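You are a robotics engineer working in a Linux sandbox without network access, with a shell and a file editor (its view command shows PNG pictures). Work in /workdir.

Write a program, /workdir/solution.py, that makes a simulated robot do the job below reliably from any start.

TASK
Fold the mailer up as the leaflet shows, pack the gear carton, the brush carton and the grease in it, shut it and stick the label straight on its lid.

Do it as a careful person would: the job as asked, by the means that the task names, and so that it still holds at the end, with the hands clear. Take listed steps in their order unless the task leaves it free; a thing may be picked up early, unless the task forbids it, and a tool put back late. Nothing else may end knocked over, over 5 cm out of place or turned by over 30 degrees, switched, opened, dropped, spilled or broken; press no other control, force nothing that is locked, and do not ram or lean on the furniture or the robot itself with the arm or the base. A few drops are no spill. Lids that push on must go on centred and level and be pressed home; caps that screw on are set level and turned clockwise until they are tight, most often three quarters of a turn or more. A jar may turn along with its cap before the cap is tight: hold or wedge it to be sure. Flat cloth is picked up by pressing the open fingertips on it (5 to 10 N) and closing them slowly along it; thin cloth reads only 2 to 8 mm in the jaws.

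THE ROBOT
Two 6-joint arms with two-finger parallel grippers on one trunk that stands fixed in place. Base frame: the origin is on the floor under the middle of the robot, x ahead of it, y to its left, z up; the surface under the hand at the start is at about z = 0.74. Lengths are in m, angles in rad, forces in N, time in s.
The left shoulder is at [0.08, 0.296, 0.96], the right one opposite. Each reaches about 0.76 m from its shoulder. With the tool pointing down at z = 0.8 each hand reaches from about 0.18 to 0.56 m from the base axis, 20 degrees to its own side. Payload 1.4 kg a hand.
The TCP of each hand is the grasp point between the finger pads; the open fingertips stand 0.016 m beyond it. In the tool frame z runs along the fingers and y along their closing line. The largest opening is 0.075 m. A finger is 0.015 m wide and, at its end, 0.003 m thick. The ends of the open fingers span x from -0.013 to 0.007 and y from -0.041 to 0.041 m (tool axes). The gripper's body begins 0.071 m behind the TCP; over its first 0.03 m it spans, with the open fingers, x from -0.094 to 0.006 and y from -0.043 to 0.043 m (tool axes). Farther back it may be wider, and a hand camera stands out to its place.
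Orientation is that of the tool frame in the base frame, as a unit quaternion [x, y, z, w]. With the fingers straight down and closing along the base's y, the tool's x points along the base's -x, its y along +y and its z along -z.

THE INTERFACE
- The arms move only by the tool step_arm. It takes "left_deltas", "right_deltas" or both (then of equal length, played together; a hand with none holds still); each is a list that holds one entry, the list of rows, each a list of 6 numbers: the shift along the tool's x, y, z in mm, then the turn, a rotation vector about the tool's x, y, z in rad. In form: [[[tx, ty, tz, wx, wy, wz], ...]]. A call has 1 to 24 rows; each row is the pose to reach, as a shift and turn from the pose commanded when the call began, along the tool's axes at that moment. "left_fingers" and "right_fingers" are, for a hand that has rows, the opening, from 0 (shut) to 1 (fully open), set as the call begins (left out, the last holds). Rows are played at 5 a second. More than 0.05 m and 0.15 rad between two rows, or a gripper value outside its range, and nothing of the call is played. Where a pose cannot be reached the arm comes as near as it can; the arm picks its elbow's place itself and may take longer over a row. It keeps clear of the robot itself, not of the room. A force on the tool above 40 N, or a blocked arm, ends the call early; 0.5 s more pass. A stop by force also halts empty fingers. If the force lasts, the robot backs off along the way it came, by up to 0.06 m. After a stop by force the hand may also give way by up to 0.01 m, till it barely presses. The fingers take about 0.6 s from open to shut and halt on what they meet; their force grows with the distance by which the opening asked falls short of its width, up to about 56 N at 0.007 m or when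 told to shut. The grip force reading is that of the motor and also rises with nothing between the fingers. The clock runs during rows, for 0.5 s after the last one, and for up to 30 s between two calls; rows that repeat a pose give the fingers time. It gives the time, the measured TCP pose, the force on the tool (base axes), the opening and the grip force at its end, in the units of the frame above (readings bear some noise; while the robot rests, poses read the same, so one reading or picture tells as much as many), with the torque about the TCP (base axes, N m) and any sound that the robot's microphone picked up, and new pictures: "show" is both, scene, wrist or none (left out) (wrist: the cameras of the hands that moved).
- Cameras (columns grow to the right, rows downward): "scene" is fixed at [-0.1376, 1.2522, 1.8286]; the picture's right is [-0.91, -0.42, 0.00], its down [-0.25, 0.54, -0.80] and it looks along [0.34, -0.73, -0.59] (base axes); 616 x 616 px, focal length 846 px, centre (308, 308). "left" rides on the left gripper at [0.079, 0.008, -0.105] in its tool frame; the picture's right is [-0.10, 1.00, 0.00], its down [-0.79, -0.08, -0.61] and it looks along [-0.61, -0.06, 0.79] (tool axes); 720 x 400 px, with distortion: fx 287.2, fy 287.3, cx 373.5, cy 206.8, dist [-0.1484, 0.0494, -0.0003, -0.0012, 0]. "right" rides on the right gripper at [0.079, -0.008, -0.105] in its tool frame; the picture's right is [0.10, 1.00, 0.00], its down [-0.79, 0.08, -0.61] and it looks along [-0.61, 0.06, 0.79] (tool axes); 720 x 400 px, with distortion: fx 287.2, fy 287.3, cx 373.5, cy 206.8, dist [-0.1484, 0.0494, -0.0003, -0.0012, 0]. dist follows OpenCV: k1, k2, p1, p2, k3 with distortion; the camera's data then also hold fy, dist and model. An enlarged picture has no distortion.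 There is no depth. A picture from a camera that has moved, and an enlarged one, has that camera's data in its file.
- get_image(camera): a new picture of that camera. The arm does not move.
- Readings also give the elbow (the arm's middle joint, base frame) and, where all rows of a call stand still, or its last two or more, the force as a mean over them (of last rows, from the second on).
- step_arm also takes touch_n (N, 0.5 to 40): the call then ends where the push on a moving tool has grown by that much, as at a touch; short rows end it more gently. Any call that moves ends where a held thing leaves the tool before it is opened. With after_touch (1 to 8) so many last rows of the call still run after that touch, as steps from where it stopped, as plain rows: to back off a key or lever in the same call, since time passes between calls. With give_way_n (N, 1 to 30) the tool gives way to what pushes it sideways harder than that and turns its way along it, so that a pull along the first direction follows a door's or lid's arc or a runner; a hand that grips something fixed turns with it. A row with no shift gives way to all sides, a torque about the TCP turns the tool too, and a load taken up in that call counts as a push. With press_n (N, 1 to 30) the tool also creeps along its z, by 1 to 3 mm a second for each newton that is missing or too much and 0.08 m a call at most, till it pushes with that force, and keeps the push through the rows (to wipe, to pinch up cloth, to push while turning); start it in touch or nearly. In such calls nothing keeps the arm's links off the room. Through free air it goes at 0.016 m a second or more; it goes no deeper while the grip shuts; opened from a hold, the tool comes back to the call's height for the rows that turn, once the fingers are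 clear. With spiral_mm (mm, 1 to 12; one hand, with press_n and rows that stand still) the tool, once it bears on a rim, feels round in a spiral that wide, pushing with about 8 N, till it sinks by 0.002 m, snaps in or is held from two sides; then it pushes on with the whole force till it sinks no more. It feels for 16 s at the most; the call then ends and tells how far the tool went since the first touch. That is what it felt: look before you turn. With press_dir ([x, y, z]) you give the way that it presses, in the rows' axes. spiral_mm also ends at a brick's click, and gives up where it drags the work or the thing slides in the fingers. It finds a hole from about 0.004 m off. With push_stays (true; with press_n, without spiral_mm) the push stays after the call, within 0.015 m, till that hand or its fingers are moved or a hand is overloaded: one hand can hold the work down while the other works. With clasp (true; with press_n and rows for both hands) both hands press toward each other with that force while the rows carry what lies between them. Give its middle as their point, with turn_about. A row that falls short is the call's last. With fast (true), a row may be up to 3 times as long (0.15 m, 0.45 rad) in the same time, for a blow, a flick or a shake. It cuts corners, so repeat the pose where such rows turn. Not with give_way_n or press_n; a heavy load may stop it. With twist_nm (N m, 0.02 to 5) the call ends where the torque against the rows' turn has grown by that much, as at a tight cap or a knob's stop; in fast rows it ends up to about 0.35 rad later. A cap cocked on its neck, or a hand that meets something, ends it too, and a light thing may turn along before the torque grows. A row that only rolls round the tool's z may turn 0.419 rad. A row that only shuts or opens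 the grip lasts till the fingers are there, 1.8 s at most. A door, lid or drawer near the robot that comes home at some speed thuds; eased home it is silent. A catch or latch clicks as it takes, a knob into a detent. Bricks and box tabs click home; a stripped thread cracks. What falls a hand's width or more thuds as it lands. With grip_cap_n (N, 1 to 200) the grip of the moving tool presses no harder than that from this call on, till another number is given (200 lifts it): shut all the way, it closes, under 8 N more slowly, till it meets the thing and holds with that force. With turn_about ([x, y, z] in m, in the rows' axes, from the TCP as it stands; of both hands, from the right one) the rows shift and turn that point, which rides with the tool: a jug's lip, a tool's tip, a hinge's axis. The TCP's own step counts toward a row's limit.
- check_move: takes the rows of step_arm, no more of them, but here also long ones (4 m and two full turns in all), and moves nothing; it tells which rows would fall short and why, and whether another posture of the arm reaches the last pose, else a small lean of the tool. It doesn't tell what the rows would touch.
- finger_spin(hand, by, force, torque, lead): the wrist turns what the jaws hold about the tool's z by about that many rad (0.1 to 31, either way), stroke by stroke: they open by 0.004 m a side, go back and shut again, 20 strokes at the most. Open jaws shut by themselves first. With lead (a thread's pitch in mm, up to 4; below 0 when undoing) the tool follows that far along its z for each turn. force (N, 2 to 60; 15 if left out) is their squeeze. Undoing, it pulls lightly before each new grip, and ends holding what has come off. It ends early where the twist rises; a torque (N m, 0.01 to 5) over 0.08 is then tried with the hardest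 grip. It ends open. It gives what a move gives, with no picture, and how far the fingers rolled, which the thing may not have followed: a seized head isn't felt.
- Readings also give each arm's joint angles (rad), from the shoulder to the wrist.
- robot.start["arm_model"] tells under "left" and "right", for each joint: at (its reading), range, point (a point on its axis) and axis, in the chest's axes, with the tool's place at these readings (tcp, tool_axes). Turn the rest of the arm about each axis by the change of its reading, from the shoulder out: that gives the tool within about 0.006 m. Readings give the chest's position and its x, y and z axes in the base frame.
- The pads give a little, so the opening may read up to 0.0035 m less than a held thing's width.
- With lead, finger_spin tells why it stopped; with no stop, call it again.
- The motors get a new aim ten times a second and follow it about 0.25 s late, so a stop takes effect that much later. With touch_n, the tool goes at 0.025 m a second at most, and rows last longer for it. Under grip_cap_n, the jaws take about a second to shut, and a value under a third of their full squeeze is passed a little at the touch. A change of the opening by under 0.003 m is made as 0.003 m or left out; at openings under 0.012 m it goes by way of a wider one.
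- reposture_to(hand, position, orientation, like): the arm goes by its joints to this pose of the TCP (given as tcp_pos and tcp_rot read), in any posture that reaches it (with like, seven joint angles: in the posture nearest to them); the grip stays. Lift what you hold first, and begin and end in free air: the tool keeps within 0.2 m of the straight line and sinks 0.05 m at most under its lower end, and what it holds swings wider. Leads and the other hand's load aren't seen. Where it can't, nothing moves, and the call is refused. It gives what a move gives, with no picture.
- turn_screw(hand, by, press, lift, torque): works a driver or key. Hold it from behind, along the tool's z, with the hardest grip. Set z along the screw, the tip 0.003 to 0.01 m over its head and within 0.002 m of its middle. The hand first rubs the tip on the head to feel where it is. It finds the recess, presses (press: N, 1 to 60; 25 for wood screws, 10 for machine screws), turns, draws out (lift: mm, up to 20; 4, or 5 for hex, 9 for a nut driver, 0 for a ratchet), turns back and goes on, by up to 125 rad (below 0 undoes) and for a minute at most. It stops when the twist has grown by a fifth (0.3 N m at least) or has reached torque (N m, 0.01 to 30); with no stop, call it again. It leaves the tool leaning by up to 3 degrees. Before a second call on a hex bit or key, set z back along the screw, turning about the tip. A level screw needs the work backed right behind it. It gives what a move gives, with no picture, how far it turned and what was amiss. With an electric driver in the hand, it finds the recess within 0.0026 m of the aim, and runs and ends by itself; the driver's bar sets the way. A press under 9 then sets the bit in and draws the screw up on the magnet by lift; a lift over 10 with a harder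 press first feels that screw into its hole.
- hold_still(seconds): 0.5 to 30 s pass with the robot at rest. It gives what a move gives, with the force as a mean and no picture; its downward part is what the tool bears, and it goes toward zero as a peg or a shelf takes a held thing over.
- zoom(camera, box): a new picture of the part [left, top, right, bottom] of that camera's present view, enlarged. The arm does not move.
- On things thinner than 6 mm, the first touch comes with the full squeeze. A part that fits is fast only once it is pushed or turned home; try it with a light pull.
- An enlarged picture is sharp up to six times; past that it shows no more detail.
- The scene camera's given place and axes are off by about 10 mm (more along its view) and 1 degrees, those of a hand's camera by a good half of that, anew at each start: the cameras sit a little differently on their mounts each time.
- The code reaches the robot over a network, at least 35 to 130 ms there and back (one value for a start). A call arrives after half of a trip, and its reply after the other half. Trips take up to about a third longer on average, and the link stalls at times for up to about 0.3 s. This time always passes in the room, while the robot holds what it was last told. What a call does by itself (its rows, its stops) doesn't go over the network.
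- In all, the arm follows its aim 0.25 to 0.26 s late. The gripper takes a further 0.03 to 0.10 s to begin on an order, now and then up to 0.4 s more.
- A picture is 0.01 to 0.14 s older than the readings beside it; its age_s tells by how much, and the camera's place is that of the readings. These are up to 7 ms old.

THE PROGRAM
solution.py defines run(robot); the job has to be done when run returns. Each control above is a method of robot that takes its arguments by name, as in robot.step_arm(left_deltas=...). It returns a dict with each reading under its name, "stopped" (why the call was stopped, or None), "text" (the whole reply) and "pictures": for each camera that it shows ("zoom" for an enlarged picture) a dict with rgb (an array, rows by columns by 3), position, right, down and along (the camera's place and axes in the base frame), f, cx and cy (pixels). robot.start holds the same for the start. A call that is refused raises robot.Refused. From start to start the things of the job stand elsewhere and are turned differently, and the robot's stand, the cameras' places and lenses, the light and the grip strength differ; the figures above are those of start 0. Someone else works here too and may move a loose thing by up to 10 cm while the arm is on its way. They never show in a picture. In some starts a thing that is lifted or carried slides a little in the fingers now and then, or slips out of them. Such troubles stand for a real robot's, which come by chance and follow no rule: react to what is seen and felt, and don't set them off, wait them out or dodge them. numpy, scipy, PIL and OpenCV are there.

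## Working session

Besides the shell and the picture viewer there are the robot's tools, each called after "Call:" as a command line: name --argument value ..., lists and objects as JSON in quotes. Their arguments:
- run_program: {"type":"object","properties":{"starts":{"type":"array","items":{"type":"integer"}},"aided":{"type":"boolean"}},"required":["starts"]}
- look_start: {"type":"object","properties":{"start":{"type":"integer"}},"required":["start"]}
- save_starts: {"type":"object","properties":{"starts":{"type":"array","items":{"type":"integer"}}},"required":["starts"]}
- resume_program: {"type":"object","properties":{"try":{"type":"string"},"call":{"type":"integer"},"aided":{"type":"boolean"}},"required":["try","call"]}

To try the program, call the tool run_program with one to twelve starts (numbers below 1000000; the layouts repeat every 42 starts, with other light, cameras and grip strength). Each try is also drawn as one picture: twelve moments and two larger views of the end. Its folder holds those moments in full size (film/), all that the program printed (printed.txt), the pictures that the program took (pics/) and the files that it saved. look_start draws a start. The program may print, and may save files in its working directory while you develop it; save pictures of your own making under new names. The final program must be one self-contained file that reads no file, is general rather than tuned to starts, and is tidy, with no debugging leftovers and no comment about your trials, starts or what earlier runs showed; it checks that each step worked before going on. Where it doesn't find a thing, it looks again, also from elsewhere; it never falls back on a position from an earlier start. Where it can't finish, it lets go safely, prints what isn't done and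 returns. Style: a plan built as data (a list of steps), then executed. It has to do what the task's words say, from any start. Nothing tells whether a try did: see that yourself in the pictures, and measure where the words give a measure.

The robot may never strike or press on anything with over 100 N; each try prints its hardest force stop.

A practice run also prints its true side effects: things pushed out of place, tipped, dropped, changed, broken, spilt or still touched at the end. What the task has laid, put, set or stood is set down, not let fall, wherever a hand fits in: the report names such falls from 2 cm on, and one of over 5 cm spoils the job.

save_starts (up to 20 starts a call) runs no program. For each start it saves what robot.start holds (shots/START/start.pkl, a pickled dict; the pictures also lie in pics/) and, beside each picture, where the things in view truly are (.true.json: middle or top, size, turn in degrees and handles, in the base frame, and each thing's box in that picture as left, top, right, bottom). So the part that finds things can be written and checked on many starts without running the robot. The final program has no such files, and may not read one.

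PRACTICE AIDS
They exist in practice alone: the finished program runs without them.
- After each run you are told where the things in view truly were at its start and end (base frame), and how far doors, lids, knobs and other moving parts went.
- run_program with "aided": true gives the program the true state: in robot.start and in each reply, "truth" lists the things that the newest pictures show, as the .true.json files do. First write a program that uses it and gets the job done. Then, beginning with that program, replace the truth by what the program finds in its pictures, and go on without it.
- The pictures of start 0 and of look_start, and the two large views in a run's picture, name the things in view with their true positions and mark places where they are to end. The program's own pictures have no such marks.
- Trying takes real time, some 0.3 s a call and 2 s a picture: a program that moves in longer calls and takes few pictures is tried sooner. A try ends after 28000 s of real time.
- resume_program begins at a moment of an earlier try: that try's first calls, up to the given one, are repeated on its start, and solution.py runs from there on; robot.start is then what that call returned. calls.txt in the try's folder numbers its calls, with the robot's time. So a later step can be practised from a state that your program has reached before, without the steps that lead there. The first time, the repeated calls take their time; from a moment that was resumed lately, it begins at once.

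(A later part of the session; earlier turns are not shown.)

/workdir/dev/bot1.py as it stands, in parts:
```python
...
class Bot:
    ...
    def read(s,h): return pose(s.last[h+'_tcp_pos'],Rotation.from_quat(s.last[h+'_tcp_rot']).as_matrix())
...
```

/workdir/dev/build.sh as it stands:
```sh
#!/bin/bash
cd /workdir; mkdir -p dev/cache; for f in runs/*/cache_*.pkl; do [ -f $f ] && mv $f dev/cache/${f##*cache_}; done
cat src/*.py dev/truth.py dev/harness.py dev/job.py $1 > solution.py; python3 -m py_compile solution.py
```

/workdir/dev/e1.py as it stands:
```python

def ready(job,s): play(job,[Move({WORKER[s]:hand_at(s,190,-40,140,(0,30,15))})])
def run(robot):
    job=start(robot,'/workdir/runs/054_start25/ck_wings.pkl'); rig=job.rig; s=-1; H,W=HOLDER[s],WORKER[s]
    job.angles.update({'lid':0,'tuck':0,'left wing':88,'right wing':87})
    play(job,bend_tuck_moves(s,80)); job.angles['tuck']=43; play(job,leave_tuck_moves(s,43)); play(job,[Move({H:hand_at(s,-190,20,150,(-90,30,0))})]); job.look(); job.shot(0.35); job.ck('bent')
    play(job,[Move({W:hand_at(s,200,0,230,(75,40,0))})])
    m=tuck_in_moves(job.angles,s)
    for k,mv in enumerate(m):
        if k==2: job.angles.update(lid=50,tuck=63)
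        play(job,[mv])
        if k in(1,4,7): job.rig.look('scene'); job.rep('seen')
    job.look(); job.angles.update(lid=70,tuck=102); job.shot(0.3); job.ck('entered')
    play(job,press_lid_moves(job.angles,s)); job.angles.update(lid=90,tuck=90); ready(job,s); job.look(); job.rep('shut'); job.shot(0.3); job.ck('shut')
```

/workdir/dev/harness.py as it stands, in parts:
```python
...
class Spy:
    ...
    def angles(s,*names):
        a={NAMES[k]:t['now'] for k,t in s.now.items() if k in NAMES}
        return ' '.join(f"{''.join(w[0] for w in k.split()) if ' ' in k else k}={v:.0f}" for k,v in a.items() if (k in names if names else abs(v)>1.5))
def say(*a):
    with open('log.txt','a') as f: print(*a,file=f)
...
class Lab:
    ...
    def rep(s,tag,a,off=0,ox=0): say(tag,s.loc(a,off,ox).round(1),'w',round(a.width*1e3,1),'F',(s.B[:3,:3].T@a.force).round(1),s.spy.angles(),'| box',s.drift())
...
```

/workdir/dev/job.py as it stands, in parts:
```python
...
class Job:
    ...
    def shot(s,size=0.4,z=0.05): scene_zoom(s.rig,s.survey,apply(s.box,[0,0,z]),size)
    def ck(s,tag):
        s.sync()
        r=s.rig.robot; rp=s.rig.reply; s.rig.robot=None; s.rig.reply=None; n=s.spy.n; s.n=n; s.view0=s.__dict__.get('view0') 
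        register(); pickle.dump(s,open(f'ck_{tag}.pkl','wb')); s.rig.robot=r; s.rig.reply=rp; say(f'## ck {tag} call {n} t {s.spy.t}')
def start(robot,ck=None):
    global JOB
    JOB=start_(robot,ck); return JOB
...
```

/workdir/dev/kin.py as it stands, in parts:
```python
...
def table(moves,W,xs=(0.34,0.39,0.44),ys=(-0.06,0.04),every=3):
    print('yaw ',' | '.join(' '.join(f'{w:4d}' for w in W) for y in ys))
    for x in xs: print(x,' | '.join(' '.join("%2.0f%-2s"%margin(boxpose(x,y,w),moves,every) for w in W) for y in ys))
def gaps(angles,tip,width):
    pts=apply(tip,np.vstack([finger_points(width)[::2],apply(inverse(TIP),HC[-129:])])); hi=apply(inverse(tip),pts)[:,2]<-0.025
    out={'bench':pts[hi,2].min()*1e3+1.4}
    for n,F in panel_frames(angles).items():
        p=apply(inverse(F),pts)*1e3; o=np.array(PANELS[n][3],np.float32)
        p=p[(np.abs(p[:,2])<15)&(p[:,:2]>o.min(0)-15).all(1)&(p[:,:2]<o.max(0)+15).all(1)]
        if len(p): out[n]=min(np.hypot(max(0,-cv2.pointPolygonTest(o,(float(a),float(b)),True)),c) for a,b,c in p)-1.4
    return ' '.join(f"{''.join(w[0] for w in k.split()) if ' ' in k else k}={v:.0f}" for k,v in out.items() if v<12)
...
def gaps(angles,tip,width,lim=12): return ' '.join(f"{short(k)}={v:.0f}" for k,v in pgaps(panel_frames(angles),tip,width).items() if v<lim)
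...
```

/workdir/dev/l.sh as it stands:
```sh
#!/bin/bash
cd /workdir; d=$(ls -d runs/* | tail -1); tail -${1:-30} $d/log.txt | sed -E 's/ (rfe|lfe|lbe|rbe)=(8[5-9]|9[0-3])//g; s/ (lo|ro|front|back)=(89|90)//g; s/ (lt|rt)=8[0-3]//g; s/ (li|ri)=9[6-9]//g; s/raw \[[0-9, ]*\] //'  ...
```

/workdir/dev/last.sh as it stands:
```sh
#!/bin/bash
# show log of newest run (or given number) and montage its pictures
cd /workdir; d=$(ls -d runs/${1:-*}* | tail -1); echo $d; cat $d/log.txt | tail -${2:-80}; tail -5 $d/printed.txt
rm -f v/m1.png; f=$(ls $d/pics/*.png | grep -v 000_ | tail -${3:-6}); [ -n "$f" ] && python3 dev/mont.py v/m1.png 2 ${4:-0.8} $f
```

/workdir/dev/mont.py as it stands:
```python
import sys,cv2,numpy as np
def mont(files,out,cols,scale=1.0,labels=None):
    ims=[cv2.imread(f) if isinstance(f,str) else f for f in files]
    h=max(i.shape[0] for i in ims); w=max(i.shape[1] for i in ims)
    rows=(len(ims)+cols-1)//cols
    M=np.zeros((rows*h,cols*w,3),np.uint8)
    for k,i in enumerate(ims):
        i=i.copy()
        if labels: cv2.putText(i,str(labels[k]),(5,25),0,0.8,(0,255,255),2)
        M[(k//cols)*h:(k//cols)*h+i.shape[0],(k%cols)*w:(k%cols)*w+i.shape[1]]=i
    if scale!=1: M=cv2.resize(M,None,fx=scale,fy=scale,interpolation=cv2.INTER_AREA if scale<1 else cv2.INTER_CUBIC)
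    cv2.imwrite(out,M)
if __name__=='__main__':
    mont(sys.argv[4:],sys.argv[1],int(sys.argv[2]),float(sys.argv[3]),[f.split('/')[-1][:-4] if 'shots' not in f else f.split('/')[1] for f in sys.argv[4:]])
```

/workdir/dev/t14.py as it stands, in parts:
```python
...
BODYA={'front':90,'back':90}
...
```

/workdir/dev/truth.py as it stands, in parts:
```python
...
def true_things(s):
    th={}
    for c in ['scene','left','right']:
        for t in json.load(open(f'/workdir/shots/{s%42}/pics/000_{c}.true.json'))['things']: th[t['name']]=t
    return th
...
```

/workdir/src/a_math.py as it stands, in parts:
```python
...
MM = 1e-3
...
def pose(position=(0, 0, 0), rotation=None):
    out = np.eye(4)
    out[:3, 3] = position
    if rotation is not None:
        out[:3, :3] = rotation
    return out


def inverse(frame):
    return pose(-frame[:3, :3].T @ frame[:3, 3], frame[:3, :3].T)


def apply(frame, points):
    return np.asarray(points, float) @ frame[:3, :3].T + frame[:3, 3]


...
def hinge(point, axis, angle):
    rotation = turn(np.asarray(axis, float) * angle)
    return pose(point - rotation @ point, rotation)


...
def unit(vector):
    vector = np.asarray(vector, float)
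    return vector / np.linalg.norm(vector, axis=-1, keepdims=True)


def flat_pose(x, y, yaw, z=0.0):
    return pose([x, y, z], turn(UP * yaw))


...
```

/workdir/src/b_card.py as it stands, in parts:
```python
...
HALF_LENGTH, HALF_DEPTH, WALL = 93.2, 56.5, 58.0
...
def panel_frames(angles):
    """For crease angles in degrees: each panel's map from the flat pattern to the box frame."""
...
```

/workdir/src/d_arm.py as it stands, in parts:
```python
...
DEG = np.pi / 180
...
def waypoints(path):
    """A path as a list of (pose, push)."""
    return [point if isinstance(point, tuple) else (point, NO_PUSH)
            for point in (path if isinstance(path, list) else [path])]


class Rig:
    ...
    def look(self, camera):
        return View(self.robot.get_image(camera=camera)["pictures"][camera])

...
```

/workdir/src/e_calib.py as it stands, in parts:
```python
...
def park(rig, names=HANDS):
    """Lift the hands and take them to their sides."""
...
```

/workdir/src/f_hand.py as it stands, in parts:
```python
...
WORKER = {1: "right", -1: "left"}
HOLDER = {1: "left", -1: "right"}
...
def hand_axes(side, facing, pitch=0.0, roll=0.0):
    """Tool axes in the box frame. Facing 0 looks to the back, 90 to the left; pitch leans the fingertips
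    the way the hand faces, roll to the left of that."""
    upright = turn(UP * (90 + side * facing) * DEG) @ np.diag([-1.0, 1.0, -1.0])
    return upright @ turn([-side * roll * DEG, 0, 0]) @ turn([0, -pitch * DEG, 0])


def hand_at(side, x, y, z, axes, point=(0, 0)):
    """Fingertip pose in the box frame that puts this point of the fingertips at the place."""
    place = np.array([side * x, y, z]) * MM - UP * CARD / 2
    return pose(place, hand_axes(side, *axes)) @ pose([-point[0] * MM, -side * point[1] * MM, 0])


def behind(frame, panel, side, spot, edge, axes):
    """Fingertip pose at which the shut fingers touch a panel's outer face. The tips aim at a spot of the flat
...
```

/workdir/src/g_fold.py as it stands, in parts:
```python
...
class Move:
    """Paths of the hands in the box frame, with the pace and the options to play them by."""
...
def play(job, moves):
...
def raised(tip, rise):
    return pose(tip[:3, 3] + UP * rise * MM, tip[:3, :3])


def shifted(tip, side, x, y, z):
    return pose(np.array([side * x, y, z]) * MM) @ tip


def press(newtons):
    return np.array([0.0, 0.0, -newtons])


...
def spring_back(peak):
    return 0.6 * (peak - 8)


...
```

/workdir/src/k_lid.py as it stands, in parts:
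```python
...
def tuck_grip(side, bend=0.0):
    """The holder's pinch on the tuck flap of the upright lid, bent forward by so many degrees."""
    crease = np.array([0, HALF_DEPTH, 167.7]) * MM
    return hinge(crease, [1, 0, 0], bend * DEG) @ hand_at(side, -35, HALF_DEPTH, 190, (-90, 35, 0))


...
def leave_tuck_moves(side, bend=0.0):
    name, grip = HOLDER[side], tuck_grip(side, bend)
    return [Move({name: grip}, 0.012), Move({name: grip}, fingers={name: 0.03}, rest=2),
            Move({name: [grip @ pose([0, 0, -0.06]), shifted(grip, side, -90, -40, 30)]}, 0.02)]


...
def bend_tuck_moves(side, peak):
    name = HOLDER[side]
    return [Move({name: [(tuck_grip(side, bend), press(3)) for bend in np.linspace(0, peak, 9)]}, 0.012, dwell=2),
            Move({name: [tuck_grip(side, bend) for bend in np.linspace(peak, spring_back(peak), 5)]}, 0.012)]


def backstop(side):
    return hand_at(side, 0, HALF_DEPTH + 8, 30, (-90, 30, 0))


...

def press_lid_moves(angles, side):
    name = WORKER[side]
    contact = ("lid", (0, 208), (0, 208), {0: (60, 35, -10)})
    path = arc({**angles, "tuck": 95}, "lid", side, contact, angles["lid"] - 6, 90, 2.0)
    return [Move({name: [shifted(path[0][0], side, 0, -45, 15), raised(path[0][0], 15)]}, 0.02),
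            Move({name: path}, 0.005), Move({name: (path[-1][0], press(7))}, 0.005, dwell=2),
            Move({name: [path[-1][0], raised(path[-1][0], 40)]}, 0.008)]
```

```bash
cd /workdir && python3 - <<'E'
s=open('src/k_lid.py').read()
s=s.replace('''    crease = np.array([0, HALF_DEPTH, 167.7]) * MM
    return hinge(crease, [1, 0, 0], bend * DEG) @ hand_at(side, -35, HALF_DEPTH, 190, (-90, 35, 0))
''','''    bent = panel_frames({"back": 90, "lid": -bend / 8, "tuck": bend})["tuck"]
    return bent @ inverse(panel_frames({"back": 90})["tuck"]) @ hand_at(side, -35, HALF_DEPTH, 190, (-90, 35, 0))
''')
open('src/k_lid.py','w').write(s)
s=open('dev/e1.py').read().replace("bend_tuck_moves(s,80)); job.angles['tuck']=43; play(job,leave_tuck_moves(s,43))","bend_tuck_moves(s,74)); job.angles['tuck']=40; play(job,leave_tuck_moves(s,40))")
open('dev/e1.py','w').write(s)
E
bash dev/build.sh dev/e1.py && python3 dev/dry.py 25 1 | cut -c1-160 | head -5
```

```text
. R:tuck=-1
. R:tuck=-1
. 
. R:tuck=2
. R:tuck=2
```

Call:
resume_program --try "runs/054_start25" --call 259 --aided true

```text
start 25: the program ran to its end; ended at 629 s after 36 calls; force stops 0; side effects: none; picture: runs/055_start25/film.png
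truly, at the start (base frame, m): mailer middle [0.378, 0.029, 0.741], turned -98.0 degrees; gear carton middle [0.332, 0.429, 0.75], turned 99.0 degrees; mailer inside top [0.382, 0.028, 0.743], turned -98.0 degrees; brush carton middle [0.478, 0.304, 0.749], turned 145.0 degrees; grease middle [0.57, 0.261, 0.75], turned 3.0 degrees; label middle [0.486, -0.283, 0.815], turned -114.0 degrees; label feeder middle [0.525, -0.3, 0.777], turned -114.0 degrees; mailer right inner wall middle [0.351, -0.156, 0.741], turned to 0.0 degrees (shut 90.0, open 0.0); mailer right wall top middle [0.356, -0.124, 0.741], turned to 0.0 degrees (shut 90.0, open 0.0); mailer right outer wall middle [0.361, -0.092, 0.741], turned to -0.0 degrees (shut 90.0, open 0.0); mailer right front ear middle [0.278, -0.072, 0.741], turned to -0.0 degrees (shut 90.0, open 0.0); mailer right back ear middle [0.445, -0.097, 0.741], turned to 0.0 degrees (shut 90.0, open 0.0); mailer left inner wall middle [0.405, 0.214, 0.741], turned to 0.0 degrees (shut 90.0, open 0.0); mailer right lid wing middle [0.532, -0.098, 0.741], turned to 0.0 degrees (shut 90.0, open 0.0)
truly, at the end (base frame, m): mailer middle [0.453, 0.007, 0.741], turned -93.0 degrees; gear carton middle [0.471, 0.032, 0.753], turned -21.0 degrees; mailer inside top [0.457, 0.007, 0.743], turned -93.0 degrees; brush carton middle [0.442, -0.045, 0.752], turned -3.0 degrees; grease middle [0.449, -0.006, 0.753], turned -25.0 degrees; label middle [0.486, -0.283, 0.815], turned -114.0 degrees; mailer right lid wing middle [0.446, -0.075, 0.815], turned to 87.9 degrees (shut 90.0, open 0.0); mailer right wall top middle [0.448, -0.083, 0.8], turned to 83.0 degrees (shut 90.0, open 0.0); mailer right outer wall middle [0.448, -0.086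, 0.771], turned to 89.6 degrees (shut 90.0, open 0.0); mailer right inner wall middle [0.449, -0.079, 0.772], turned to 96.2 degrees (shut 90.0, open 0.0); mailer lid middle [0.464, 0.007, 0.832], turned to 52.7 degrees (shut 90.0, open 0.0); mailer tuck flap middle [0.394, 0.01, 0.863], turned to 37.9 degrees (shut 90.0, open 0.0); mailer left lid wing middle [0.455, 0.09, 0.815], turned to 88.3 degrees (shut 90.0, open 0.0); mailer left wall top middle [0.457, 0.098, 0.8], turned to 80.5 degrees (shut 90.0, open 0.0); mailer back wall middle [0.509, 0.005, 0.771], turned to 91.2 degrees (shut 90.0, open 0.0); mailer left outer wall middle [0.458, 0.101, 0.771], turned to 89.6 degrees (shut 90.0, open 0.0)
truly, parts that move: mailer right inner wall turns from 90 (shut) to 0 (open) degrees: 0 at the start, 0 to 96.6 on the way, 96.2 at the end; mailer right wall top turns from 90 (shut) to 0 (open) degrees: 0 at the start, 0 to 83 on the way, 83 at the end; mailer right outer wall turns from 90 (shut) to 0 (open) degrees: -0 at the start, -0 to 89.6 on the way, 89.6 at the end; mailer right front ear turns from 90 (shut) to 0 (open) degrees: -0 at the start, -0 to -0 on the way, -0 at the end; mailer right back ear turns from 90 (shut) to 0 (open) degrees: 0 at the start, 0 to 0 on the way, 0 at the end; mailer left inner wall turns from 90 (shut) to 0 (open) degrees: 0 at the start, 0 to 98.8 on the way, 98.7 at the end; mailer right lid wing turns from 90 (shut) to 0 (open) degrees: 0 at the start, 0 to 154.6 on the way, 87.9 at the end; mailer left wall top turns from 90 (shut) to 0 (open) degrees: 80.4 at the start, 80.4 to 80.5 on the way, 80.5 at the end
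```

```bash
cd /workdir && bash dev/l.sh 40 && bash dev/last.sh "" 0 8 0.55 >/dev/null
```

```text
. R [34 53 176] m [1 2 0] F [-0.5 1.7 -3.2] w 2.2 54 | box [1 -2 1] 8 8 tuck=70 rw=87 lid=2 lw=88
. R [34 52 185] m [1 2 1] F [-0.1 0.6 -0.1] w 2.2 54 | box [-2 4 1] 1 0 tuck=36 rw=87 lw=88
. R [33 52 185] m [2 2 1] F [-0.1 0.8 -0.3] w 2.2 54 | box [-1 4 1] 1 0 tuck=36 rw=87 lw=88
. R [34 52 185] m [1 2 1] F [-0.2 0.7 -0.3] w 30.0 0 | box [-1 4 1] 0 0 tuck=36 rw=87 lw=88
. R [124 16 217] m [1 -2 -1] F [-0.1 -0.3 0.2] w 30.0 0 | box [-2 4 1] 0 0 rw=87 tuck=36 lw=88
. R [190 18 152] m [0 2 -2] F [-0.4 0.2 -0.9] w 30.0 0 | box [-2 4 1] 0 0 rw=87 lw=88 tuck=36
## ck bent call 268 t 586.6
. L [-200 -1 228] m [0 1 2] F [0.2 0.1 0.7] w 0.0 40 | box [0 0 0] 0 0 rw=87 lw=88 tuck=36
. L [1 50 203] m [-1 4 2] F [0.1 -0.3 0.8] w 0.0 41 | box [0 0 0] 0 0 tuck=36 lw=88 rw=87
. L [1 -59 127] m [-1 0 0] F [-1.1 -0.8 -0.2] w 0.0 41 | box [0 0 0] 0 0 tuck=48 lid=50 lw=88 rw=88
seen | box [0 0 0] 0 0 tuck=48 lid=50 lw=88 rw=88
. R [1 66 29] m [-1 -2 1] F [-0.2 -0.1 0.1] w 0.0 41 | box [0 0 0] 0 0 back=91 tuck=48 lid=51 rw=88 lw=88
. L [-2 -61 103] m [2 8 7] F [-0.2 2.3 -1. ] w 0.0 40 | box [0 0 0] 0 0 back=91 tuck=50 lid=62 rw=88 lw=88
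. L [-3 -44 87] m [3 14 8] F [1.6 6.2 -2.1] w 0.0 41 | box [2 15 -2] 1 0 tuck=60 lid=71 rw=88 lw=88
seen | box [2 15 -2] 0 0 tuck=60 lid=71 rw=88 lw=88
. L [-2 -45 86] m [2 1 2] F [0.8 3.7 -0.3] w 0.0 41 | box [2 15 -2] 0 0 tuck=55 lid=73 rw=88 lw=88
. L [-2 -47 77] m [2 0 0] F [1.2 4. -0.9] w 0.0 40 | box [2 15 -2] 0 0 tuck=54 lid=77 rw=89 lw=89
. L [-2 -48 67] m [2 -4 0] F [-0.4 2.4 0.6] w 0.0 41 | box [2 15 -2] 0 0 tuck=51 lid=82 rw=89 lw=89
seen | box [2 15 -2] 0 0 tuck=51 lid=82 rw=89 lw=89
. L [0 -66 68] m [0 0 1] F [-2. -1.5 1.8] w 0.0 41 | box [2 15 -2] 0 0 back=91 tuck=41 lid=78 rw=89 lw=89
. R [152 78 120] m [-2 1 0] F [-0.4 0. -0.1] w 0.0 41 | box [2 15 -3] 0 0 tuck=41 lid=78 lw=89 rw=89
## ck entered call 287 t 614.6
. L [2 -41 102] m [-2 9 5] F [-0.8 0.3 1.2] w 0.0 41 | box [1 19 1] 0 0 tuck=42 lid=65 lw=88 rw=88
. L [-3 -49 54] m [3 10 8] F [-1. -0.1 0.3] w 0.0 41 | box [0 20 1] 0 0 tuck=43 lid=86 lw=89 rw=89
. L [-22 -72 30] m [22 33 32] F [-1. -0.6 2.1] w 0.0 41 | box [1 20 1] 0 0 tuck=46 lid=86 lw=89 rw=89
. L [-1 -42 99] m [1 3 4] F [-0.3 -0.4 1.2] w 0.0 41 | box [9 48 4] 0 0 tuck=40 rw=88 lid=63 lw=88
. L [-191 -42 138] m [1 2 2] F [0.2 -0.6 1.2] w 0.0 41 | box [7 48 2] 0 0 rw=88 lid=53 tuck=38 lw=88 back=91
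shut | box [0 0 0] 0 0 rw=88 lid=53 tuck=38 lw=88 back=91
## ck shut call 295 t 629.1
```

View /workdir/v/m1.png

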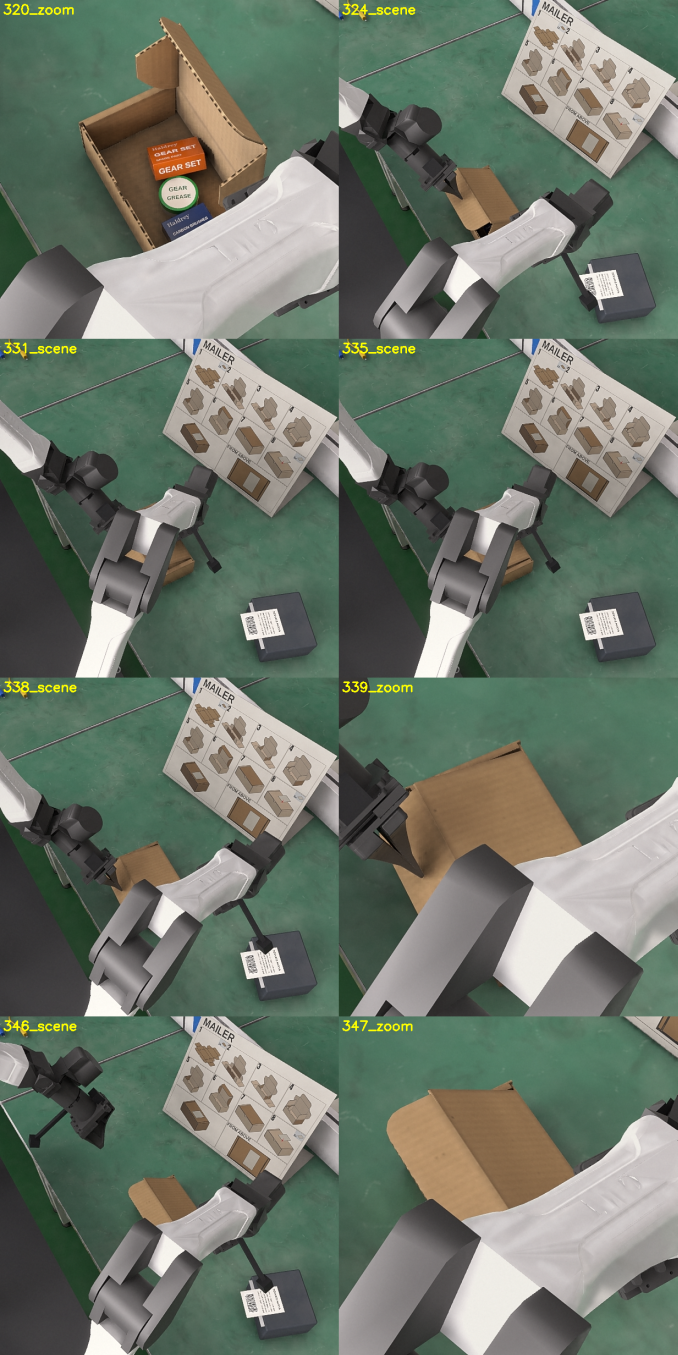

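```bash
cd /workdir && cat > dev/t15.py <<'E'
exec(open('/workdir/dev/t14.py').read().split("if __name__")[0])
BODYA.update({'left wing':88,'right wing':88})
for p,x,z in((50,-35,196),(60,-35,199),(70,-45,203),(-60,-45,195)):
    g=lambda r: hinge(np.array([0,56.5,167.7])*MM,[1,0,0],r*DEG)@hand_at(1,x,56.5,z,(-90,p,0) if p>0 else (90,p,0))
    print('pitch',p,[gaps({**BODYA,'tuck':r},g(r),0.003) for r in (0,80,105)])
    table([Move({'left':[g(r) for r in range(0,106,15)]})],range(-30,46,15),(0.36,0.40,0.44,0.48),(-0.06,0.02),1)
E
python3 dev/t15.py
```

```text
pitch 50 ['tuck=0', 'tuck=0', 'tuck=0 lw=1']
yaw   -30  -15    0   15   30   45 |  -30  -15    0   15   30   45
0.36 -9l4 -9l4 -9l4 -9l4 -9l4 -9l4 | -9l4 -9l4 -9l4 -9l4 -9l4 -9l4
0.4 -9lx -9l4 -9l4 -9l4 -9l4 -9l4 | -9lx -9l4 -9l4 -9l4 -9l4 -9l4
0.44 -9lx -9lx -9l4 -9l4 -9l4 -9l4 | -9lx -9l4 -9l4 -9l4 -9l4 -9l4
0.48 -9lx -9lx -9l4 -9l4 -9l4 -9l4 | -9lx -9lx -9l4 -9l4 -9l4 -9l4
pitch 60 ['tuck=0', 'tuck=0', 'tuck=0 lw=-0']
yaw   -30  -15    0   15   30   45 |  -30  -15    0   15   30   45
0.36 -9l4 -9l4 -9l4 -9l4 -9l4 -9l4 | -9l4 -9l4 -9l4 -9l4 -9l4 -9l4
0.4 -9lx -9l4 -9l4 -9l4 -9l4 -9l4 | -9lx -9l4 -9l4 -9l4 -9l4 -9l4
0.44 -9lx -9l4 -9l4 -9l4 -9l4 -9l4 | -9lx -9l4 -9l4 -9l4 -9l4 -9l4
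0.48 -9lx -9lx -9l4 -9l4 -9l4 -9l4 | -9lx -9lx -9l4 -9l4 -9l4 -9l4
pitch 70 ['tuck=0', 'tuck=0', 'tuck=0 lw=-1']
yaw   -30  -15    0   15   30   45 |  -30  -15    0   15   30   45
0.36 -9lx -9l4 -9l4 -9l4 -9l4 -9l4 | -9l4 -9l4 -9l4 -9l4 -9l4 -9l4
0.4 -9lx -9l4 -9l4 -9l4 -9l4 -9l4 | -9lx -9l4 -9l4 -9l4 -9l4 -9l4
0.44 -9lx -9l4 -9l4 -9l4 -9l4 -9l4 | -9lx -9l4 -9l4 -9l4 -9l4 -9l4
0.48 -9lx -9lx -9l4 -9l4 -9l4 -9l4 | -9lx -9lx -9l4 -9l4 -9l4 -9l4
pitch -60 ['lid=10 tuck=0', 'lid=10 tuck=0 lw=4', 'lid=8 tuck=0 lw=-1']
yaw   -30  -15    0   15   30   45 |  -30  -15    0   15   30   45
0.36 -9l4 -9l4 -9l6 -9l6 -9l6 -9l6 | -9l4 -9l4 -9l4 -9l6 -9l6 -9l6
0.4 -9lx -9l4 -9l6 -9l6 -9l6 -9l6 | -9lx -9l4 -9l4 -9l6 -9l6 -9l6
0.44 -9lx -4l4 -9l6 -9l6 -9l6 -9l6 | -9lx -9l4 -9l4 -9l6 -9l6 -9l6
0.48 -9lx -9lx -6l6 -9l6 -9l6 -9l6 | -9lx -9lx -9l4 -9l6 -9l6 -9l6
```

```bash
cd /workdir && python3 - <<'E'
s=open('src/k_lid.py').read()
s=s[:s.index('def backstop')]+'''def on_tuck(angles, side, lid, tuck, force=0.0, reach=255):
    """The worker's fingertips on the tuck flap's face; the push has a part toward the crease, to hold the lid up."""
    frame = panel_frames({**angles, "lid": lid, "tuck": tuck})["tuck"]
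    tip = behind(frame, "tuck", side, (0, reach), (0, 275), (75, 50, -15))
    return tip, force * (frame[:3, 2] - frame[:3, 1] * max(0.0, np.cos(tuck * DEG)))


def lower_lid_moves(angles, side):
    """Swing the lid down far enough for it to spring back to half open."""
    name, now = WORKER[side], angles["tuck"]
    first = on_tuck(angles, side, angles["lid"] - 4, now)[0]
    down = [on_tuck(angles, side, lid, now + lid / 6, 0.3 + lid / 110) for lid in np.linspace(angles["lid"], 76, 9)]
    up = [on_tuck(angles, side, lid, now)[0] for lid in (66, 55, 42, 34)]
    return [Move({name: [shifted(first, side, 110, 0, 25), shifted(first, side, 30, 0, 20), first]}, 0.02, fingers={name: 0.0}),
            Move({name: down}, 0.014, dwell=1), Move({name: up + [shifted(up[-1], side, 20, -45, 0)]}, 0.014)]


def backstop(side):
    return hand_at(side, 0, HALF_DEPTH + 7, 30, (-90, 30, 0), (0, -21))


def back_box_moves(side):
    name, stop = HOLDER[side], backstop(side)
    return [Move({name: [shifted(stop, side, -150, 15, 90), shifted(stop, side, -40, 15, 30), shifted(stop, side, 0, 8, 0)]},
                 0.02, fingers={name: 0.042}), Move({name: stop}, 0.004)]


def braced(side, path):
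    """The worker's path, with the holder pushing back from behind the box."""
    path = waypoints(path)
    return {WORKER[side]: path, HOLDER[side]: [(backstop(side), np.array([0, -push[1], 0])) for _, push in path]}


def curl_tuck_moves(angles, side, peak):
    """The finger's flank pushes the tuck flap's edge toward the lid's hinge, which bends the flap under."""
    def on_edge(lid, tuck, force=0.0):
        edge = apply(panel_frames({**angles, "lid": lid, "tuck": tuck})["tuck"], [0, 0.2755, 0])
        tip = hand_at(side, -14, edge[1] / MM - 7, edge[2] / MM - 14, (90, 40, -6))
        return tip, force * unit(np.array([0, HALF_DEPTH, WALL]) * MM - edge)

    lid, now = angles["lid"], angles["tuck"]
    path = [on_edge(*stage) for stage in np.linspace((lid, now, 0.8), (42, peak, 2.8), 9)]
    back = [on_edge(*stage)[0] for stage in np.linspace((42, peak), (42, spring_back(peak) - 10), 4)]
    first = shifted(path[0][0], side, 0, -12, 0)
    return [Move({WORKER[side]: [raised(first, 40), first]}, 0.015),
            Move(braced(side, path[:5]), 0.005), Move(braced(side, path[5:]), 0.005, dwell=1),
            Move(braced(side, back + [shifted(back[-1], side, 0, -15, 0), shifted(back[-1], side, 0, -15, 45)]), 0.01)]


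def tuck_in_moves(angles, side):
    """A finger on the tuck flap's face leads it in behind the front wall."""
    lid, now = angles["lid"], angles["tuck"]
    first = on_tuck(angles, side, lid - 5, now)[0]
    curl = [on_tuck(angles, side, *stage) for stage in np.linspace((lid, now, 0.5), (54, 115, 3.6), 7)]
    enter = [on_tuck(angles, side, *stage) for stage in ((60, 115, 3.6), (66, 113, 3.6), (71, 108, 3.4))]
    last = enter[-1][0]
    return [Move({WORKER[side]: [shifted(first, side, 0, -10, 20), first]}, 0.012),
            Move(braced(side, curl[:4]), 0.005), Move(braced(side, curl[4:]), 0.005),
            Move(braced(side, enter[:1]), 0.005), Move(braced(side, enter[1:]), 0.005),
            Move(braced(side, [last, shifted(last, side, 0, -18, 3)]), 0.005)]


def leave_back_moves(side):
    stop = backstop(side)
    return [Move({HOLDER[side]: [shifted(stop, side, 0, 12, 10), shifted(stop, side, -150, 15, 90)]}, 0.02)]


'''+s[s.index('def press_lid_moves'):]
s=s.replace("Move({name: path}, 0.005), Move({name: (path[-1][0], press(7))}, 0.005, dwell=2),","Move({name: path}, 0.005), Move({name: (path[-1][0], press(5))}, 0.005, dwell=2),")
open('src/k_lid.py','w').write(s)
E
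cat > dev/e1.py <<'E'

def ready(job,s): play(job,[Move({WORKER[s]:hand_at(s,190,-40,140,(0,30,15))})])
def run(robot):
    job=start(robot,'/workdir/runs/055_start25/ck_bent.pkl'); rig=job.rig; s=-1; H,W=HOLDER[s],WORKER[s]
    job.angles.update(tuck=36,lid=0)
    play(job,[Move({W:hand_at(s,200,0,230,(75,40,0))})])
    play(job,lower_lid_moves(job.angles,s)); job.angles.update(lid=46); job.look(); job.ck('lowered')
    play(job,back_box_moves(s))
    play(job,curl_tuck_moves(job.angles,s,114)); job.angles.update(lid=44,tuck=63); job.look(); job.ck('curled')
    play(job,tuck_in_moves(job.angles,s)); job.angles.update(lid=72,tuck=100); play(job,leave_back_moves(s))
    job.look(); job.ck('entered')
    if job.angles['tuck']>85: play(job,press_lid_moves(job.angles,s)); job.angles.update(lid=90,tuck=90)
    ready(job,s); job.look(); job.rep('shut'); job.shot(0.3); job.ck('shut')
E
bash dev/build.sh dev/e1.py && python3 dev/dry.py 25 1 | cut -c1-160
```

```text
. 
. L:tuck=8
. body l=22 L:tuck=-1
. 
## ck lowered call 273 t 12.0
. R:lid=4 R:back=4
. R:back=-1 R:lid=-1
. 
. L:tuck=-1 R:back=-1 R:lid=-1
. L:tuck=-1 L:lid=4 R:back=-1 R:lid=-1
. L:lid=4 L:tuck=-1 R:back=-1 R:lid=-1
## ck curled call 280 t 27.799999999999997
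. L:tuck=7
. L:tuck=-1 R:back=-1 R:lid=-1
. L:tuck=-1 R:back=-1 R:lid=-1
. L:tuck=-1 R:back=-1 R:lid=-1
. L:tuck=-1 L:front=3 R:back=-1 R:lid=-1
. L:front=3 L:tuck=-1 R:back=-1 R:lid=-1
. 
## ck entered call 287 t 41.699999999999996
. body l=25
. L:lid=-1 L:tuck=-1
. L:lid=-1 L:tuck=-1
. L:lid=-1 L:tuck=-1
. 
shut 
## ck shut call 294 t 53.0

dry ok: calls 22 pics 1 t 53
```

Call:
resume_program --try "runs/055_start25" --call 268 --aided true

```text
start 25: the program ran to its end; ended at 650 s after 30 calls; force stops 0; side effects: none; picture: runs/056_start25/film.png
truly, at the start (base frame, m): mailer middle [0.378, 0.029, 0.741], turned -98.0 degrees; gear carton middle [0.332, 0.429, 0.75], turned 99.0 degrees; mailer inside top [0.382, 0.028, 0.743], turned -98.0 degrees; brush carton middle [0.478, 0.304, 0.749], turned 145.0 degrees; grease middle [0.57, 0.261, 0.75], turned 3.0 degrees; label middle [0.486, -0.283, 0.815], turned -114.0 degrees; label feeder middle [0.525, -0.3, 0.777], turned -114.0 degrees; mailer right inner wall middle [0.351, -0.156, 0.741], turned to 0.0 degrees (shut 90.0, open 0.0); mailer right wall top middle [0.356, -0.124, 0.741], turned to 0.0 degrees (shut 90.0, open 0.0); mailer right outer wall middle [0.361, -0.092, 0.741], turned to -0.0 degrees (shut 90.0, open 0.0); mailer right front ear middle [0.278, -0.072, 0.741], turned to -0.0 degrees (shut 90.0, open 0.0); mailer right back ear middle [0.445, -0.097, 0.741], turned to 0.0 degrees (shut 90.0, open 0.0); mailer left inner wall middle [0.405, 0.214, 0.741], turned to 0.0 degrees (shut 90.0, open 0.0); mailer right lid wing middle [0.532, -0.098, 0.741], turned to 0.0 degrees (shut 90.0, open 0.0)
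truly, at the end (base frame, m): mailer middle [0.39, 0.022, 0.741], turned -94.0 degrees; gear carton middle [0.412, 0.046, 0.762], turned -19.0 degrees; brush carton middle [0.381, -0.029, 0.752], turned -4.0 degrees; grease middle [0.391, 0.008, 0.753], turned -26.0 degrees; label middle [0.486, -0.283, 0.815], turned -114.0 degrees; mailer right wall top middle [0.384, -0.068, 0.8], turned to 82.9 degrees (shut 90.0, open 0.0); mailer left wall top middle [0.396, 0.112, 0.8], turned to 80.5 degrees (shut 90.0, open 0.0); mailer right outer wall middle [0.384, -0.071, 0.771], turned to 89.6 degrees (shut 90.0, open 0.0); mailer right lid wing middle [0.385, -0.06, 0.776], turned to 89.0 degrees (shut 90.0, open 0.0); mailer right inner wall middle [0.384, -0.064, 0.772], turned to 96.3 degrees (shut 90.0, open 0.0); mailer left front ear middle [0.364, 0.114, 0.77], turned to 89.5 degrees (shut 90.0, open 0.0); mailer left outer wall middle [0.396, 0.115, 0.771], turned to 89.6 degrees (shut 90.0, open 0.0); mailer left inner wall middle [0.395, 0.108, 0.772], turned to 98.7 degrees (shut 90.0, open 0.0); mailer left lid wing middle [0.395, 0.104, 0.776], turned to 89.0 degrees (shut 90.0, open 0.0); mailer right front ear middle [0.352, -0.066, 0.77], turned to 89.5 degrees (shut 90.0, open 0.0); label feeder middle [0.525, -0.3, 0.777], turned -114.0 degrees
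truly, parts that move: mailer right inner wall turns from 90 (shut) to 0 (open) degrees: 0 at the start, 0 to 96.4 on the way, 96.3 at the end; mailer right wall top turns from 90 (shut) to 0 (open) degrees: 0 at the start, 0 to 82.9 on the way, 82.9 at the end; mailer right outer wall turns from 90 (shut) to 0 (open) degrees: -0 at the start, -0 to 89.6 on the way, 89.6 at the end; mailer right front ear turns from 90 (shut) to 0 (open) degrees: -0 at the start, -0 to 89.5 on the way, 89.5 at the end; mailer right back ear turns from 90 (shut) to 0 (open) degrees: 0 at the start, 0 to 0 on the way, 0 at the end; mailer left inner wall turns from 90 (shut) to 0 (open) degrees: 0 at the start, 0 to 98.7 on the way, 98.7 at the end; mailer right lid wing turns from 90 (shut) to 0 (open) degrees: 0 at the start, 0 to 89 on the way, 89 at the end; mailer tuck flap turns from 90 (shut) to 0 (open) degrees: 1.2 at the start, 1.2 to 111.8 on the way, 88.3 at the end
```

```bash
cd /workdir && bash dev/l.sh 40 | sed -E 's/ (rw|lw)=8[6-9]//g; s/ w [0-9.]+ [0-9]+//g'
```

```text
. L [-200 -2 229] m [0 1 1] F [0.2 0.1 0.6] | box [0 0 0] 0 0 tuck=36
. L [0 47 202] m [0 5 3] F [-0.1 -0.4 0.9] | box [0 0 0] 0 0 tuck=36
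. L [3 -73 79] m [-3 -5 -5] F [-0. 0.1 -0.8] | box [0 0 0] 0 0 tuck=47 lid=73
. L [-22 -78 164] m [2 2 4] F [-0.9 -0.5 1. ] | box [0 1 0] 0 0 tuck=38 lid=41
## ck lowered call 274 t 601.1
. R [-1 91 29] m [1 1 1] F [-0.1 0. 0.2] | box [0 0 0] 0 0 back=91 tuck=38 lid=41
. R [0 88 29] m [0 -4 1] F [0.1 -0.5 0.4] | box [0 0 0] 0 0 back=91 tuck=38 lid=41
. L [11 -88 133] m [3 4 4] F [-0.3 0.1 1.1] | box [0 -1 0] 0 0 back=91 tuck=38 lid=41
. L [10 -78 97] m [4 10 6] F [-0. 2.2 0.4] R [1 86 32] m [-1 -1 -2] F [-0.2 -1.9 -0.2] | box [0 -2 -1] 0 0 tuck=67 back=91 lid=45
. L [10 -48 75] m [4 3 4] F [0.2 2.7 -0.2] R [1 86 33] m [-1 -1 -3] F [-0.7 -2.8 -0.8] | box [0 -2 -1] 0 0 tuck=112 back=91 lid=42
. L [11 -91 162] m [3 2 4] F [-0.3 -0.3 1.3] R [0 86 33] m [0 -2 -3] F [-0.7 -0. -0.9] | box [0 -1 -1] 0 0 back=91 tuck=61 lid=41
## ck curled call 282 t 619.5
. L [-3 -43 145] m [3 2 5] F [-0.2 -0.1 0.7] | box [0 0 0] 0 0 tuck=61 back=91 lid=41
. L [-4 -55 108] m [4 3 7] F [-0.3 0.7 0.7] R [-1 88 33] m [1 -3 -3] F [-0.4 -1.8 -0.6] | box [0 0 0] 0 0 tuck=79 back=91 lid=54
. L [-4 -47 88] m [4 3 5] F [0.8 3.7 -0.4] R [0 86 34] m [0 -2 -4] F [-0.4 -3.7 -1. ] | box [0 0 0] 0 0 tuck=107 back=91 lid=61
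. L [-3 -48 79] m [3 1 3] F [0.3 3.4 0.1] R [0 86 34] m [0 -1 -4] F [-0.3 -3.8 -0.7] | box [0 0 0] 0 0 tuck=109 back=91 lid=65
. L [0 -49 66] m [0 -3 -3] F [0.8 3.2 -1. ] R [0 86 34] m [0 -1 -4] F [-0.3 -3.6 -0.7] | box [0 0 0] 0 0 tuck=109 back=91 lid=68
. L [-3 -74 61] m [3 3 4] F [-0.2 -0.4 1.1] R [0 87 34] m [0 -3 -4] F [-0.3 -0.4 -0.6] | box [0 0 -1] 0 0 tuck=104 back=91 lid=67
. R [152 99 118] m [-2 1 2] F [0. -0.1 0.6] | box [0 0 0] 0 0 tuck=104 lid=67
## ck entered call 290 t 634.5
. L [-1 -26 122] m [1 2 2] F [0.1 0.1 0.3] | box [0 0 0] 0 0 tuck=104 lid=67 back=91
. L [-3 -38 59] m [3 0 3] F [-0.2 -1.4 -0.1] | box [0 0 0] 0 0 tuck=88 lid=91 back=91
. L [-3 -39 59] m [3 0 3] F [-0.4 -1.8 -2.7] | box [0 0 0] 0 0 tuck=88 lid=91 back=91
. L [-3 -39 98] m [3 1 4] F [-0.5 -1.1 2.1] | box [0 0 0] 0 0 lid=91 tuck=88
. L [-192 -42 140] m [2 2 0] F [1. 0.9 -1.1] | box [0 0 0] 0 0
shut | box [0 0 0] 0 0
## ck shut call 298 t 649.7
```

```bash
cd /workdir && cat > src/l_label.py <<'E'


# ---------------------------------------------------------------- the label
# Label frame: origin in the middle of the end that stands out over the feeder, y along the label, z up.

LABEL_WIDTH, LABEL_LENGTH = 0.056, 0.080


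def label_pinch(side, reach, rise, slope):
    """Fingertip pose in the label frame: so far in from the end and so high (mm), pointing down the slope."""
    return pose(np.array([0, reach, rise]) * MM, hand_axes(side, 90, 0, slope - 90))


def take_label_moves(side):
    name, pinch = WORKER[side], label_pinch(side, 15, 2, 40)
    away = shifted(pinch, side, 0, -30, 0)
    return [Move({name: [raised(away, 50), away]}, fingers={name: 0.024}, grip_cap_n=200),
            Move({name: pinch}, 0.005),
            Move({name: pinch}, fingers={name: 0.0}, rest=5),
            Move({name: shifted(pinch, side, 0, 0, 15)}, 0.003),
            Move({name: shifted(pinch, side, 0, 10, 40)}, 0.004),
            Move({name: shifted(pinch, side, 0, 10, 85)}, 0.005)]
E
cat > dev/e1.py <<'E'

def lab(job):
    t=job.spy.now.get('label'); return t and (t['centre'],t['yaw'],t.get('tilt'),t['foot_top_z'],t['size'])
def run(robot):
    job=start(robot,'/workdir/runs/056_start25/ck_shut.pkl'); rig=job.rig; s=1; W='right'
    park(rig); job.look(); box=job.box
    t=true_things(25)['label']; L=job.gauge@flat_pose(*t['centre'][:2],t['yaw']*DEG,0.8153)@pose([0,-0.04,0]); L[2,3]=0.8153; job.box=L; job.tbox=lambda:None
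    for k,mv in enumerate(take_label_moves(s)):
        play(job,[mv]); 
        if k in(1,2,4,5): job.shot(0.25,0.02)
        if k in(0,5): rig.look(W)
        say(lab(job))
    del job.tbox; job.box=box; job.L=L; job.ck('label')
E
bash dev/build.sh dev/e1.py && python3 dev/dry.py 25 1 | cut -c1-160 | grep -v '^(' 
```

```text
. joint r=16 R:front=-1 R:lid=-1 R:tuck=-1 R:left front ear=4 R:left top=5 R:left inner=8 R:floor=-1 R:left outer=0 R:left wing=10
. R:label feeder=7 R:floor=-1 R:front=-1 R:lid=-1 R:tuck=-1 R:left front ear=3 R:left outer=-0 R:left top=-0 R:left inner=2 R:left wing=5
. R:label feeder=2 R:floor=-1 R:front=-1 R:lid=-1 R:tuck=-1 R:left front ear=3 R:left outer=-0 R:left top=-0 R:left inner=-1 R:left wing=5
. R:label feeder=4 R:floor=2 R:front=-1 R:lid=-1 R:tuck=-1 R:left front ear=3 R:left outer=-0 R:left top=-0 R:left inner=-1 R:left wing=4
. R:front=-1 R:lid=-1 R:tuck=-1 R:left front ear=3 R:left outer=-0 R:left top=0 R:left inner=-0 R:left wing=2
. R:lid=-1 R:left top=10 R:left inner=10
## ck label call 311 t 16.5

dry ok: calls 7 pics 6 t 16
```

Call:
resume_program --try "runs/056_start25" --call 298 --aided true

```text
start 25: the program ran to its end; ended at 668 s after 14 calls; force stops 0; side effects: sp label is still touched; picture: runs/057_start25/film.png
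truly, at the start (base frame, m): mailer middle [0.378, 0.029, 0.741], turned -98.0 degrees; gear carton middle [0.332, 0.429, 0.75], turned 99.0 degrees; mailer inside top [0.382, 0.028, 0.743], turned -98.0 degrees; brush carton middle [0.478, 0.304, 0.749], turned 145.0 degrees; grease middle [0.57, 0.261, 0.75], turned 3.0 degrees; label middle [0.486, -0.283, 0.815], turned -114.0 degrees; label feeder middle [0.525, -0.3, 0.777], turned -114.0 degrees; mailer right inner wall middle [0.351, -0.156, 0.741], turned to 0.0 degrees (shut 90.0, open 0.0); mailer right wall top middle [0.356, -0.124, 0.741], turned to 0.0 degrees (shut 90.0, open 0.0); mailer right outer wall middle [0.361, -0.092, 0.741], turned to -0.0 degrees (shut 90.0, open 0.0); mailer right front ear middle [0.278, -0.072, 0.741], turned to -0.0 degrees (shut 90.0, open 0.0); mailer right back ear middle [0.445, -0.097, 0.741], turned to 0.0 degrees (shut 90.0, open 0.0); mailer left inner wall middle [0.405, 0.214, 0.741], turned to 0.0 degrees (shut 90.0, open 0.0); mailer right lid wing middle [0.532, -0.098, 0.741], turned to 0.0 degrees (shut 90.0, open 0.0)
truly, at the end (base frame, m): mailer middle [0.39, 0.022, 0.741], turned -94.0 degrees; gear carton middle [0.412, 0.046, 0.762], turned -19.0 degrees; brush carton middle [0.381, -0.029, 0.752], turned -4.0 degrees; grease middle [0.391, 0.008, 0.753], turned -26.0 degrees; label middle [0.493, -0.286, 0.884], turned -113.0 degrees; label feeder middle [0.525, -0.3, 0.777], turned -114.0 degrees; mailer right wall top middle [0.384, -0.068, 0.8], turned to 82.9 degrees (shut 90.0, open 0.0); mailer right outer wall middle [0.384, -0.071, 0.771], turned to 89.6 degrees (shut 90.0, open 0.0); mailer right inner wall middle [0.384,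 -0.064, 0.772], turned to 96.3 degrees (shut 90.0, open 0.0); mailer right lid wing middle [0.385, -0.06, 0.776], turned to 89.0 degrees (shut 90.0, open 0.0); mailer right front ear middle [0.352, -0.066, 0.77], turned to 89.5 degrees (shut 90.0, open 0.0); mailer lid middle [0.39, 0.022, 0.797], turned to 91.2 degrees (shut 90.0, open 0.0); mailer back wall middle [0.446, 0.019, 0.771], turned to 91.2 degrees (shut 90.0, open 0.0); mailer tuck flap middle [0.336, 0.026, 0.769], turned to 88.3 degrees (shut 90.0, open 0.0); mailer front wall middle [0.333, 0.026, 0.77], turned to 89.2 degrees (shut 90.0, open 0.0); mailer left wall top middle [0.396, 0.112, 0.8], turned to 80.5 degrees (shut 90.0, open 0.0)
truly, parts that move: mailer right inner wall turns from 90 (shut) to 0 (open) degrees: 0 at the start, 0 to 96.4 on the way, 96.3 at the end; mailer right wall top turns from 90 (shut) to 0 (open) degrees: 0 at the start, 0 to 82.9 on the way, 82.9 at the end; mailer right outer wall turns from 90 (shut) to 0 (open) degrees: -0 at the start, -0 to 89.6 on the way, 89.6 at the end; mailer right front ear turns from 90 (shut) to 0 (open) degrees: -0 at the start, -0 to 89.5 on the way, 89.5 at the end; mailer right back ear turns from 90 (shut) to 0 (open) degrees: 0 at the start, 0 to 0 on the way, 0 at the end; mailer left inner wall turns from 90 (shut) to 0 (open) degrees: 0 at the start, 0 to 98.7 on the way, 98.7 at the end; mailer right lid wing turns from 90 (shut) to 0 (open) degrees: 0 at the start, 0 to 89 on the way, 89 at the end; mailer left lid wing turns from 90 (shut) to 0 (open) degrees: 88.3 at the start, 88.3 to 89 on the way, 89 at the end
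```

```bash
cd /workdir && bash dev/l.sh 40 | cut -c1-120; d=$(ls -d runs/* | tail -1); ls $d/pics/*.png | tail -7; python3 dev/mont.py v/m1.png 2 0.75 $(ls $d/pics/*.png | tail -6)
```

```text
. R [-1 -16 5] m [1 1 -2] F [-0. 2.6 -1.6] w 24.0 0 rw=89 back=91 lid=91 tuck=88
([0.486, -0.283, 0.815], -114.0, 0, [0.815, 0.816], [0.056, 0.08, 0.0])
. R [0 15 4] m [0 0 0] F [-0.1 0.3 0.1] w 24.0 0 rw=89 back=91 lid=91 tuck=88
([0.486, -0.283, 0.816], -114.0, 1, [0.815, 0.817], [0.056, 0.08, 0.0])
. R [0 18 10] m [0 -3 -6] F [0.1 0.5 -1.5] w 0.3 54 rw=89 back=91 lid=91 tuck=88
([0.492, -0.284, 0.824], -113.0, 1, [0.815, 0.833], [0.056, 0.08, 0.0])
. R [1 15 21] m [-1 0 -2] F [-0. 0.9 -0.7] w 0.3 54 rw=89 back=91 lid=91 tuck=88
([0.489, -0.285, 0.829], -113.0, 19, [0.815, 0.844], [0.056, 0.08, 0.0])
. R [1 24 45] m [-1 1 -2] F [0.1 1.4 -1. ] w 0.3 54 rw=89 back=91 lid=91 tuck=88
([0.491, -0.285, 0.842], -113.0, 42, [0.815, 0.868], [0.056, 0.08, 0.0])
. R [0 25 89] m [0 0 -1] F [-0.1 0.1 -0.2] w 0.3 54 rw=89 lid=91 back=91 tuck=88
([0.493, -0.286, 0.884], -113.0, 44, [0.857, 0.912], [0.056, 0.08, 0.0])
## ck label call 312 t 668.2
runs/057_start25/pics/357_scene.png
runs/057_start25/pics/359_right.png
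runs/057_start25/pics/361_zoom.png
runs/057_start25/pics/363_zoom.png
runs/057_start25/pics/366_zoom.png
runs/057_start25/pics/368_zoom.png
runs/057_start25/pics/369_right.png
```

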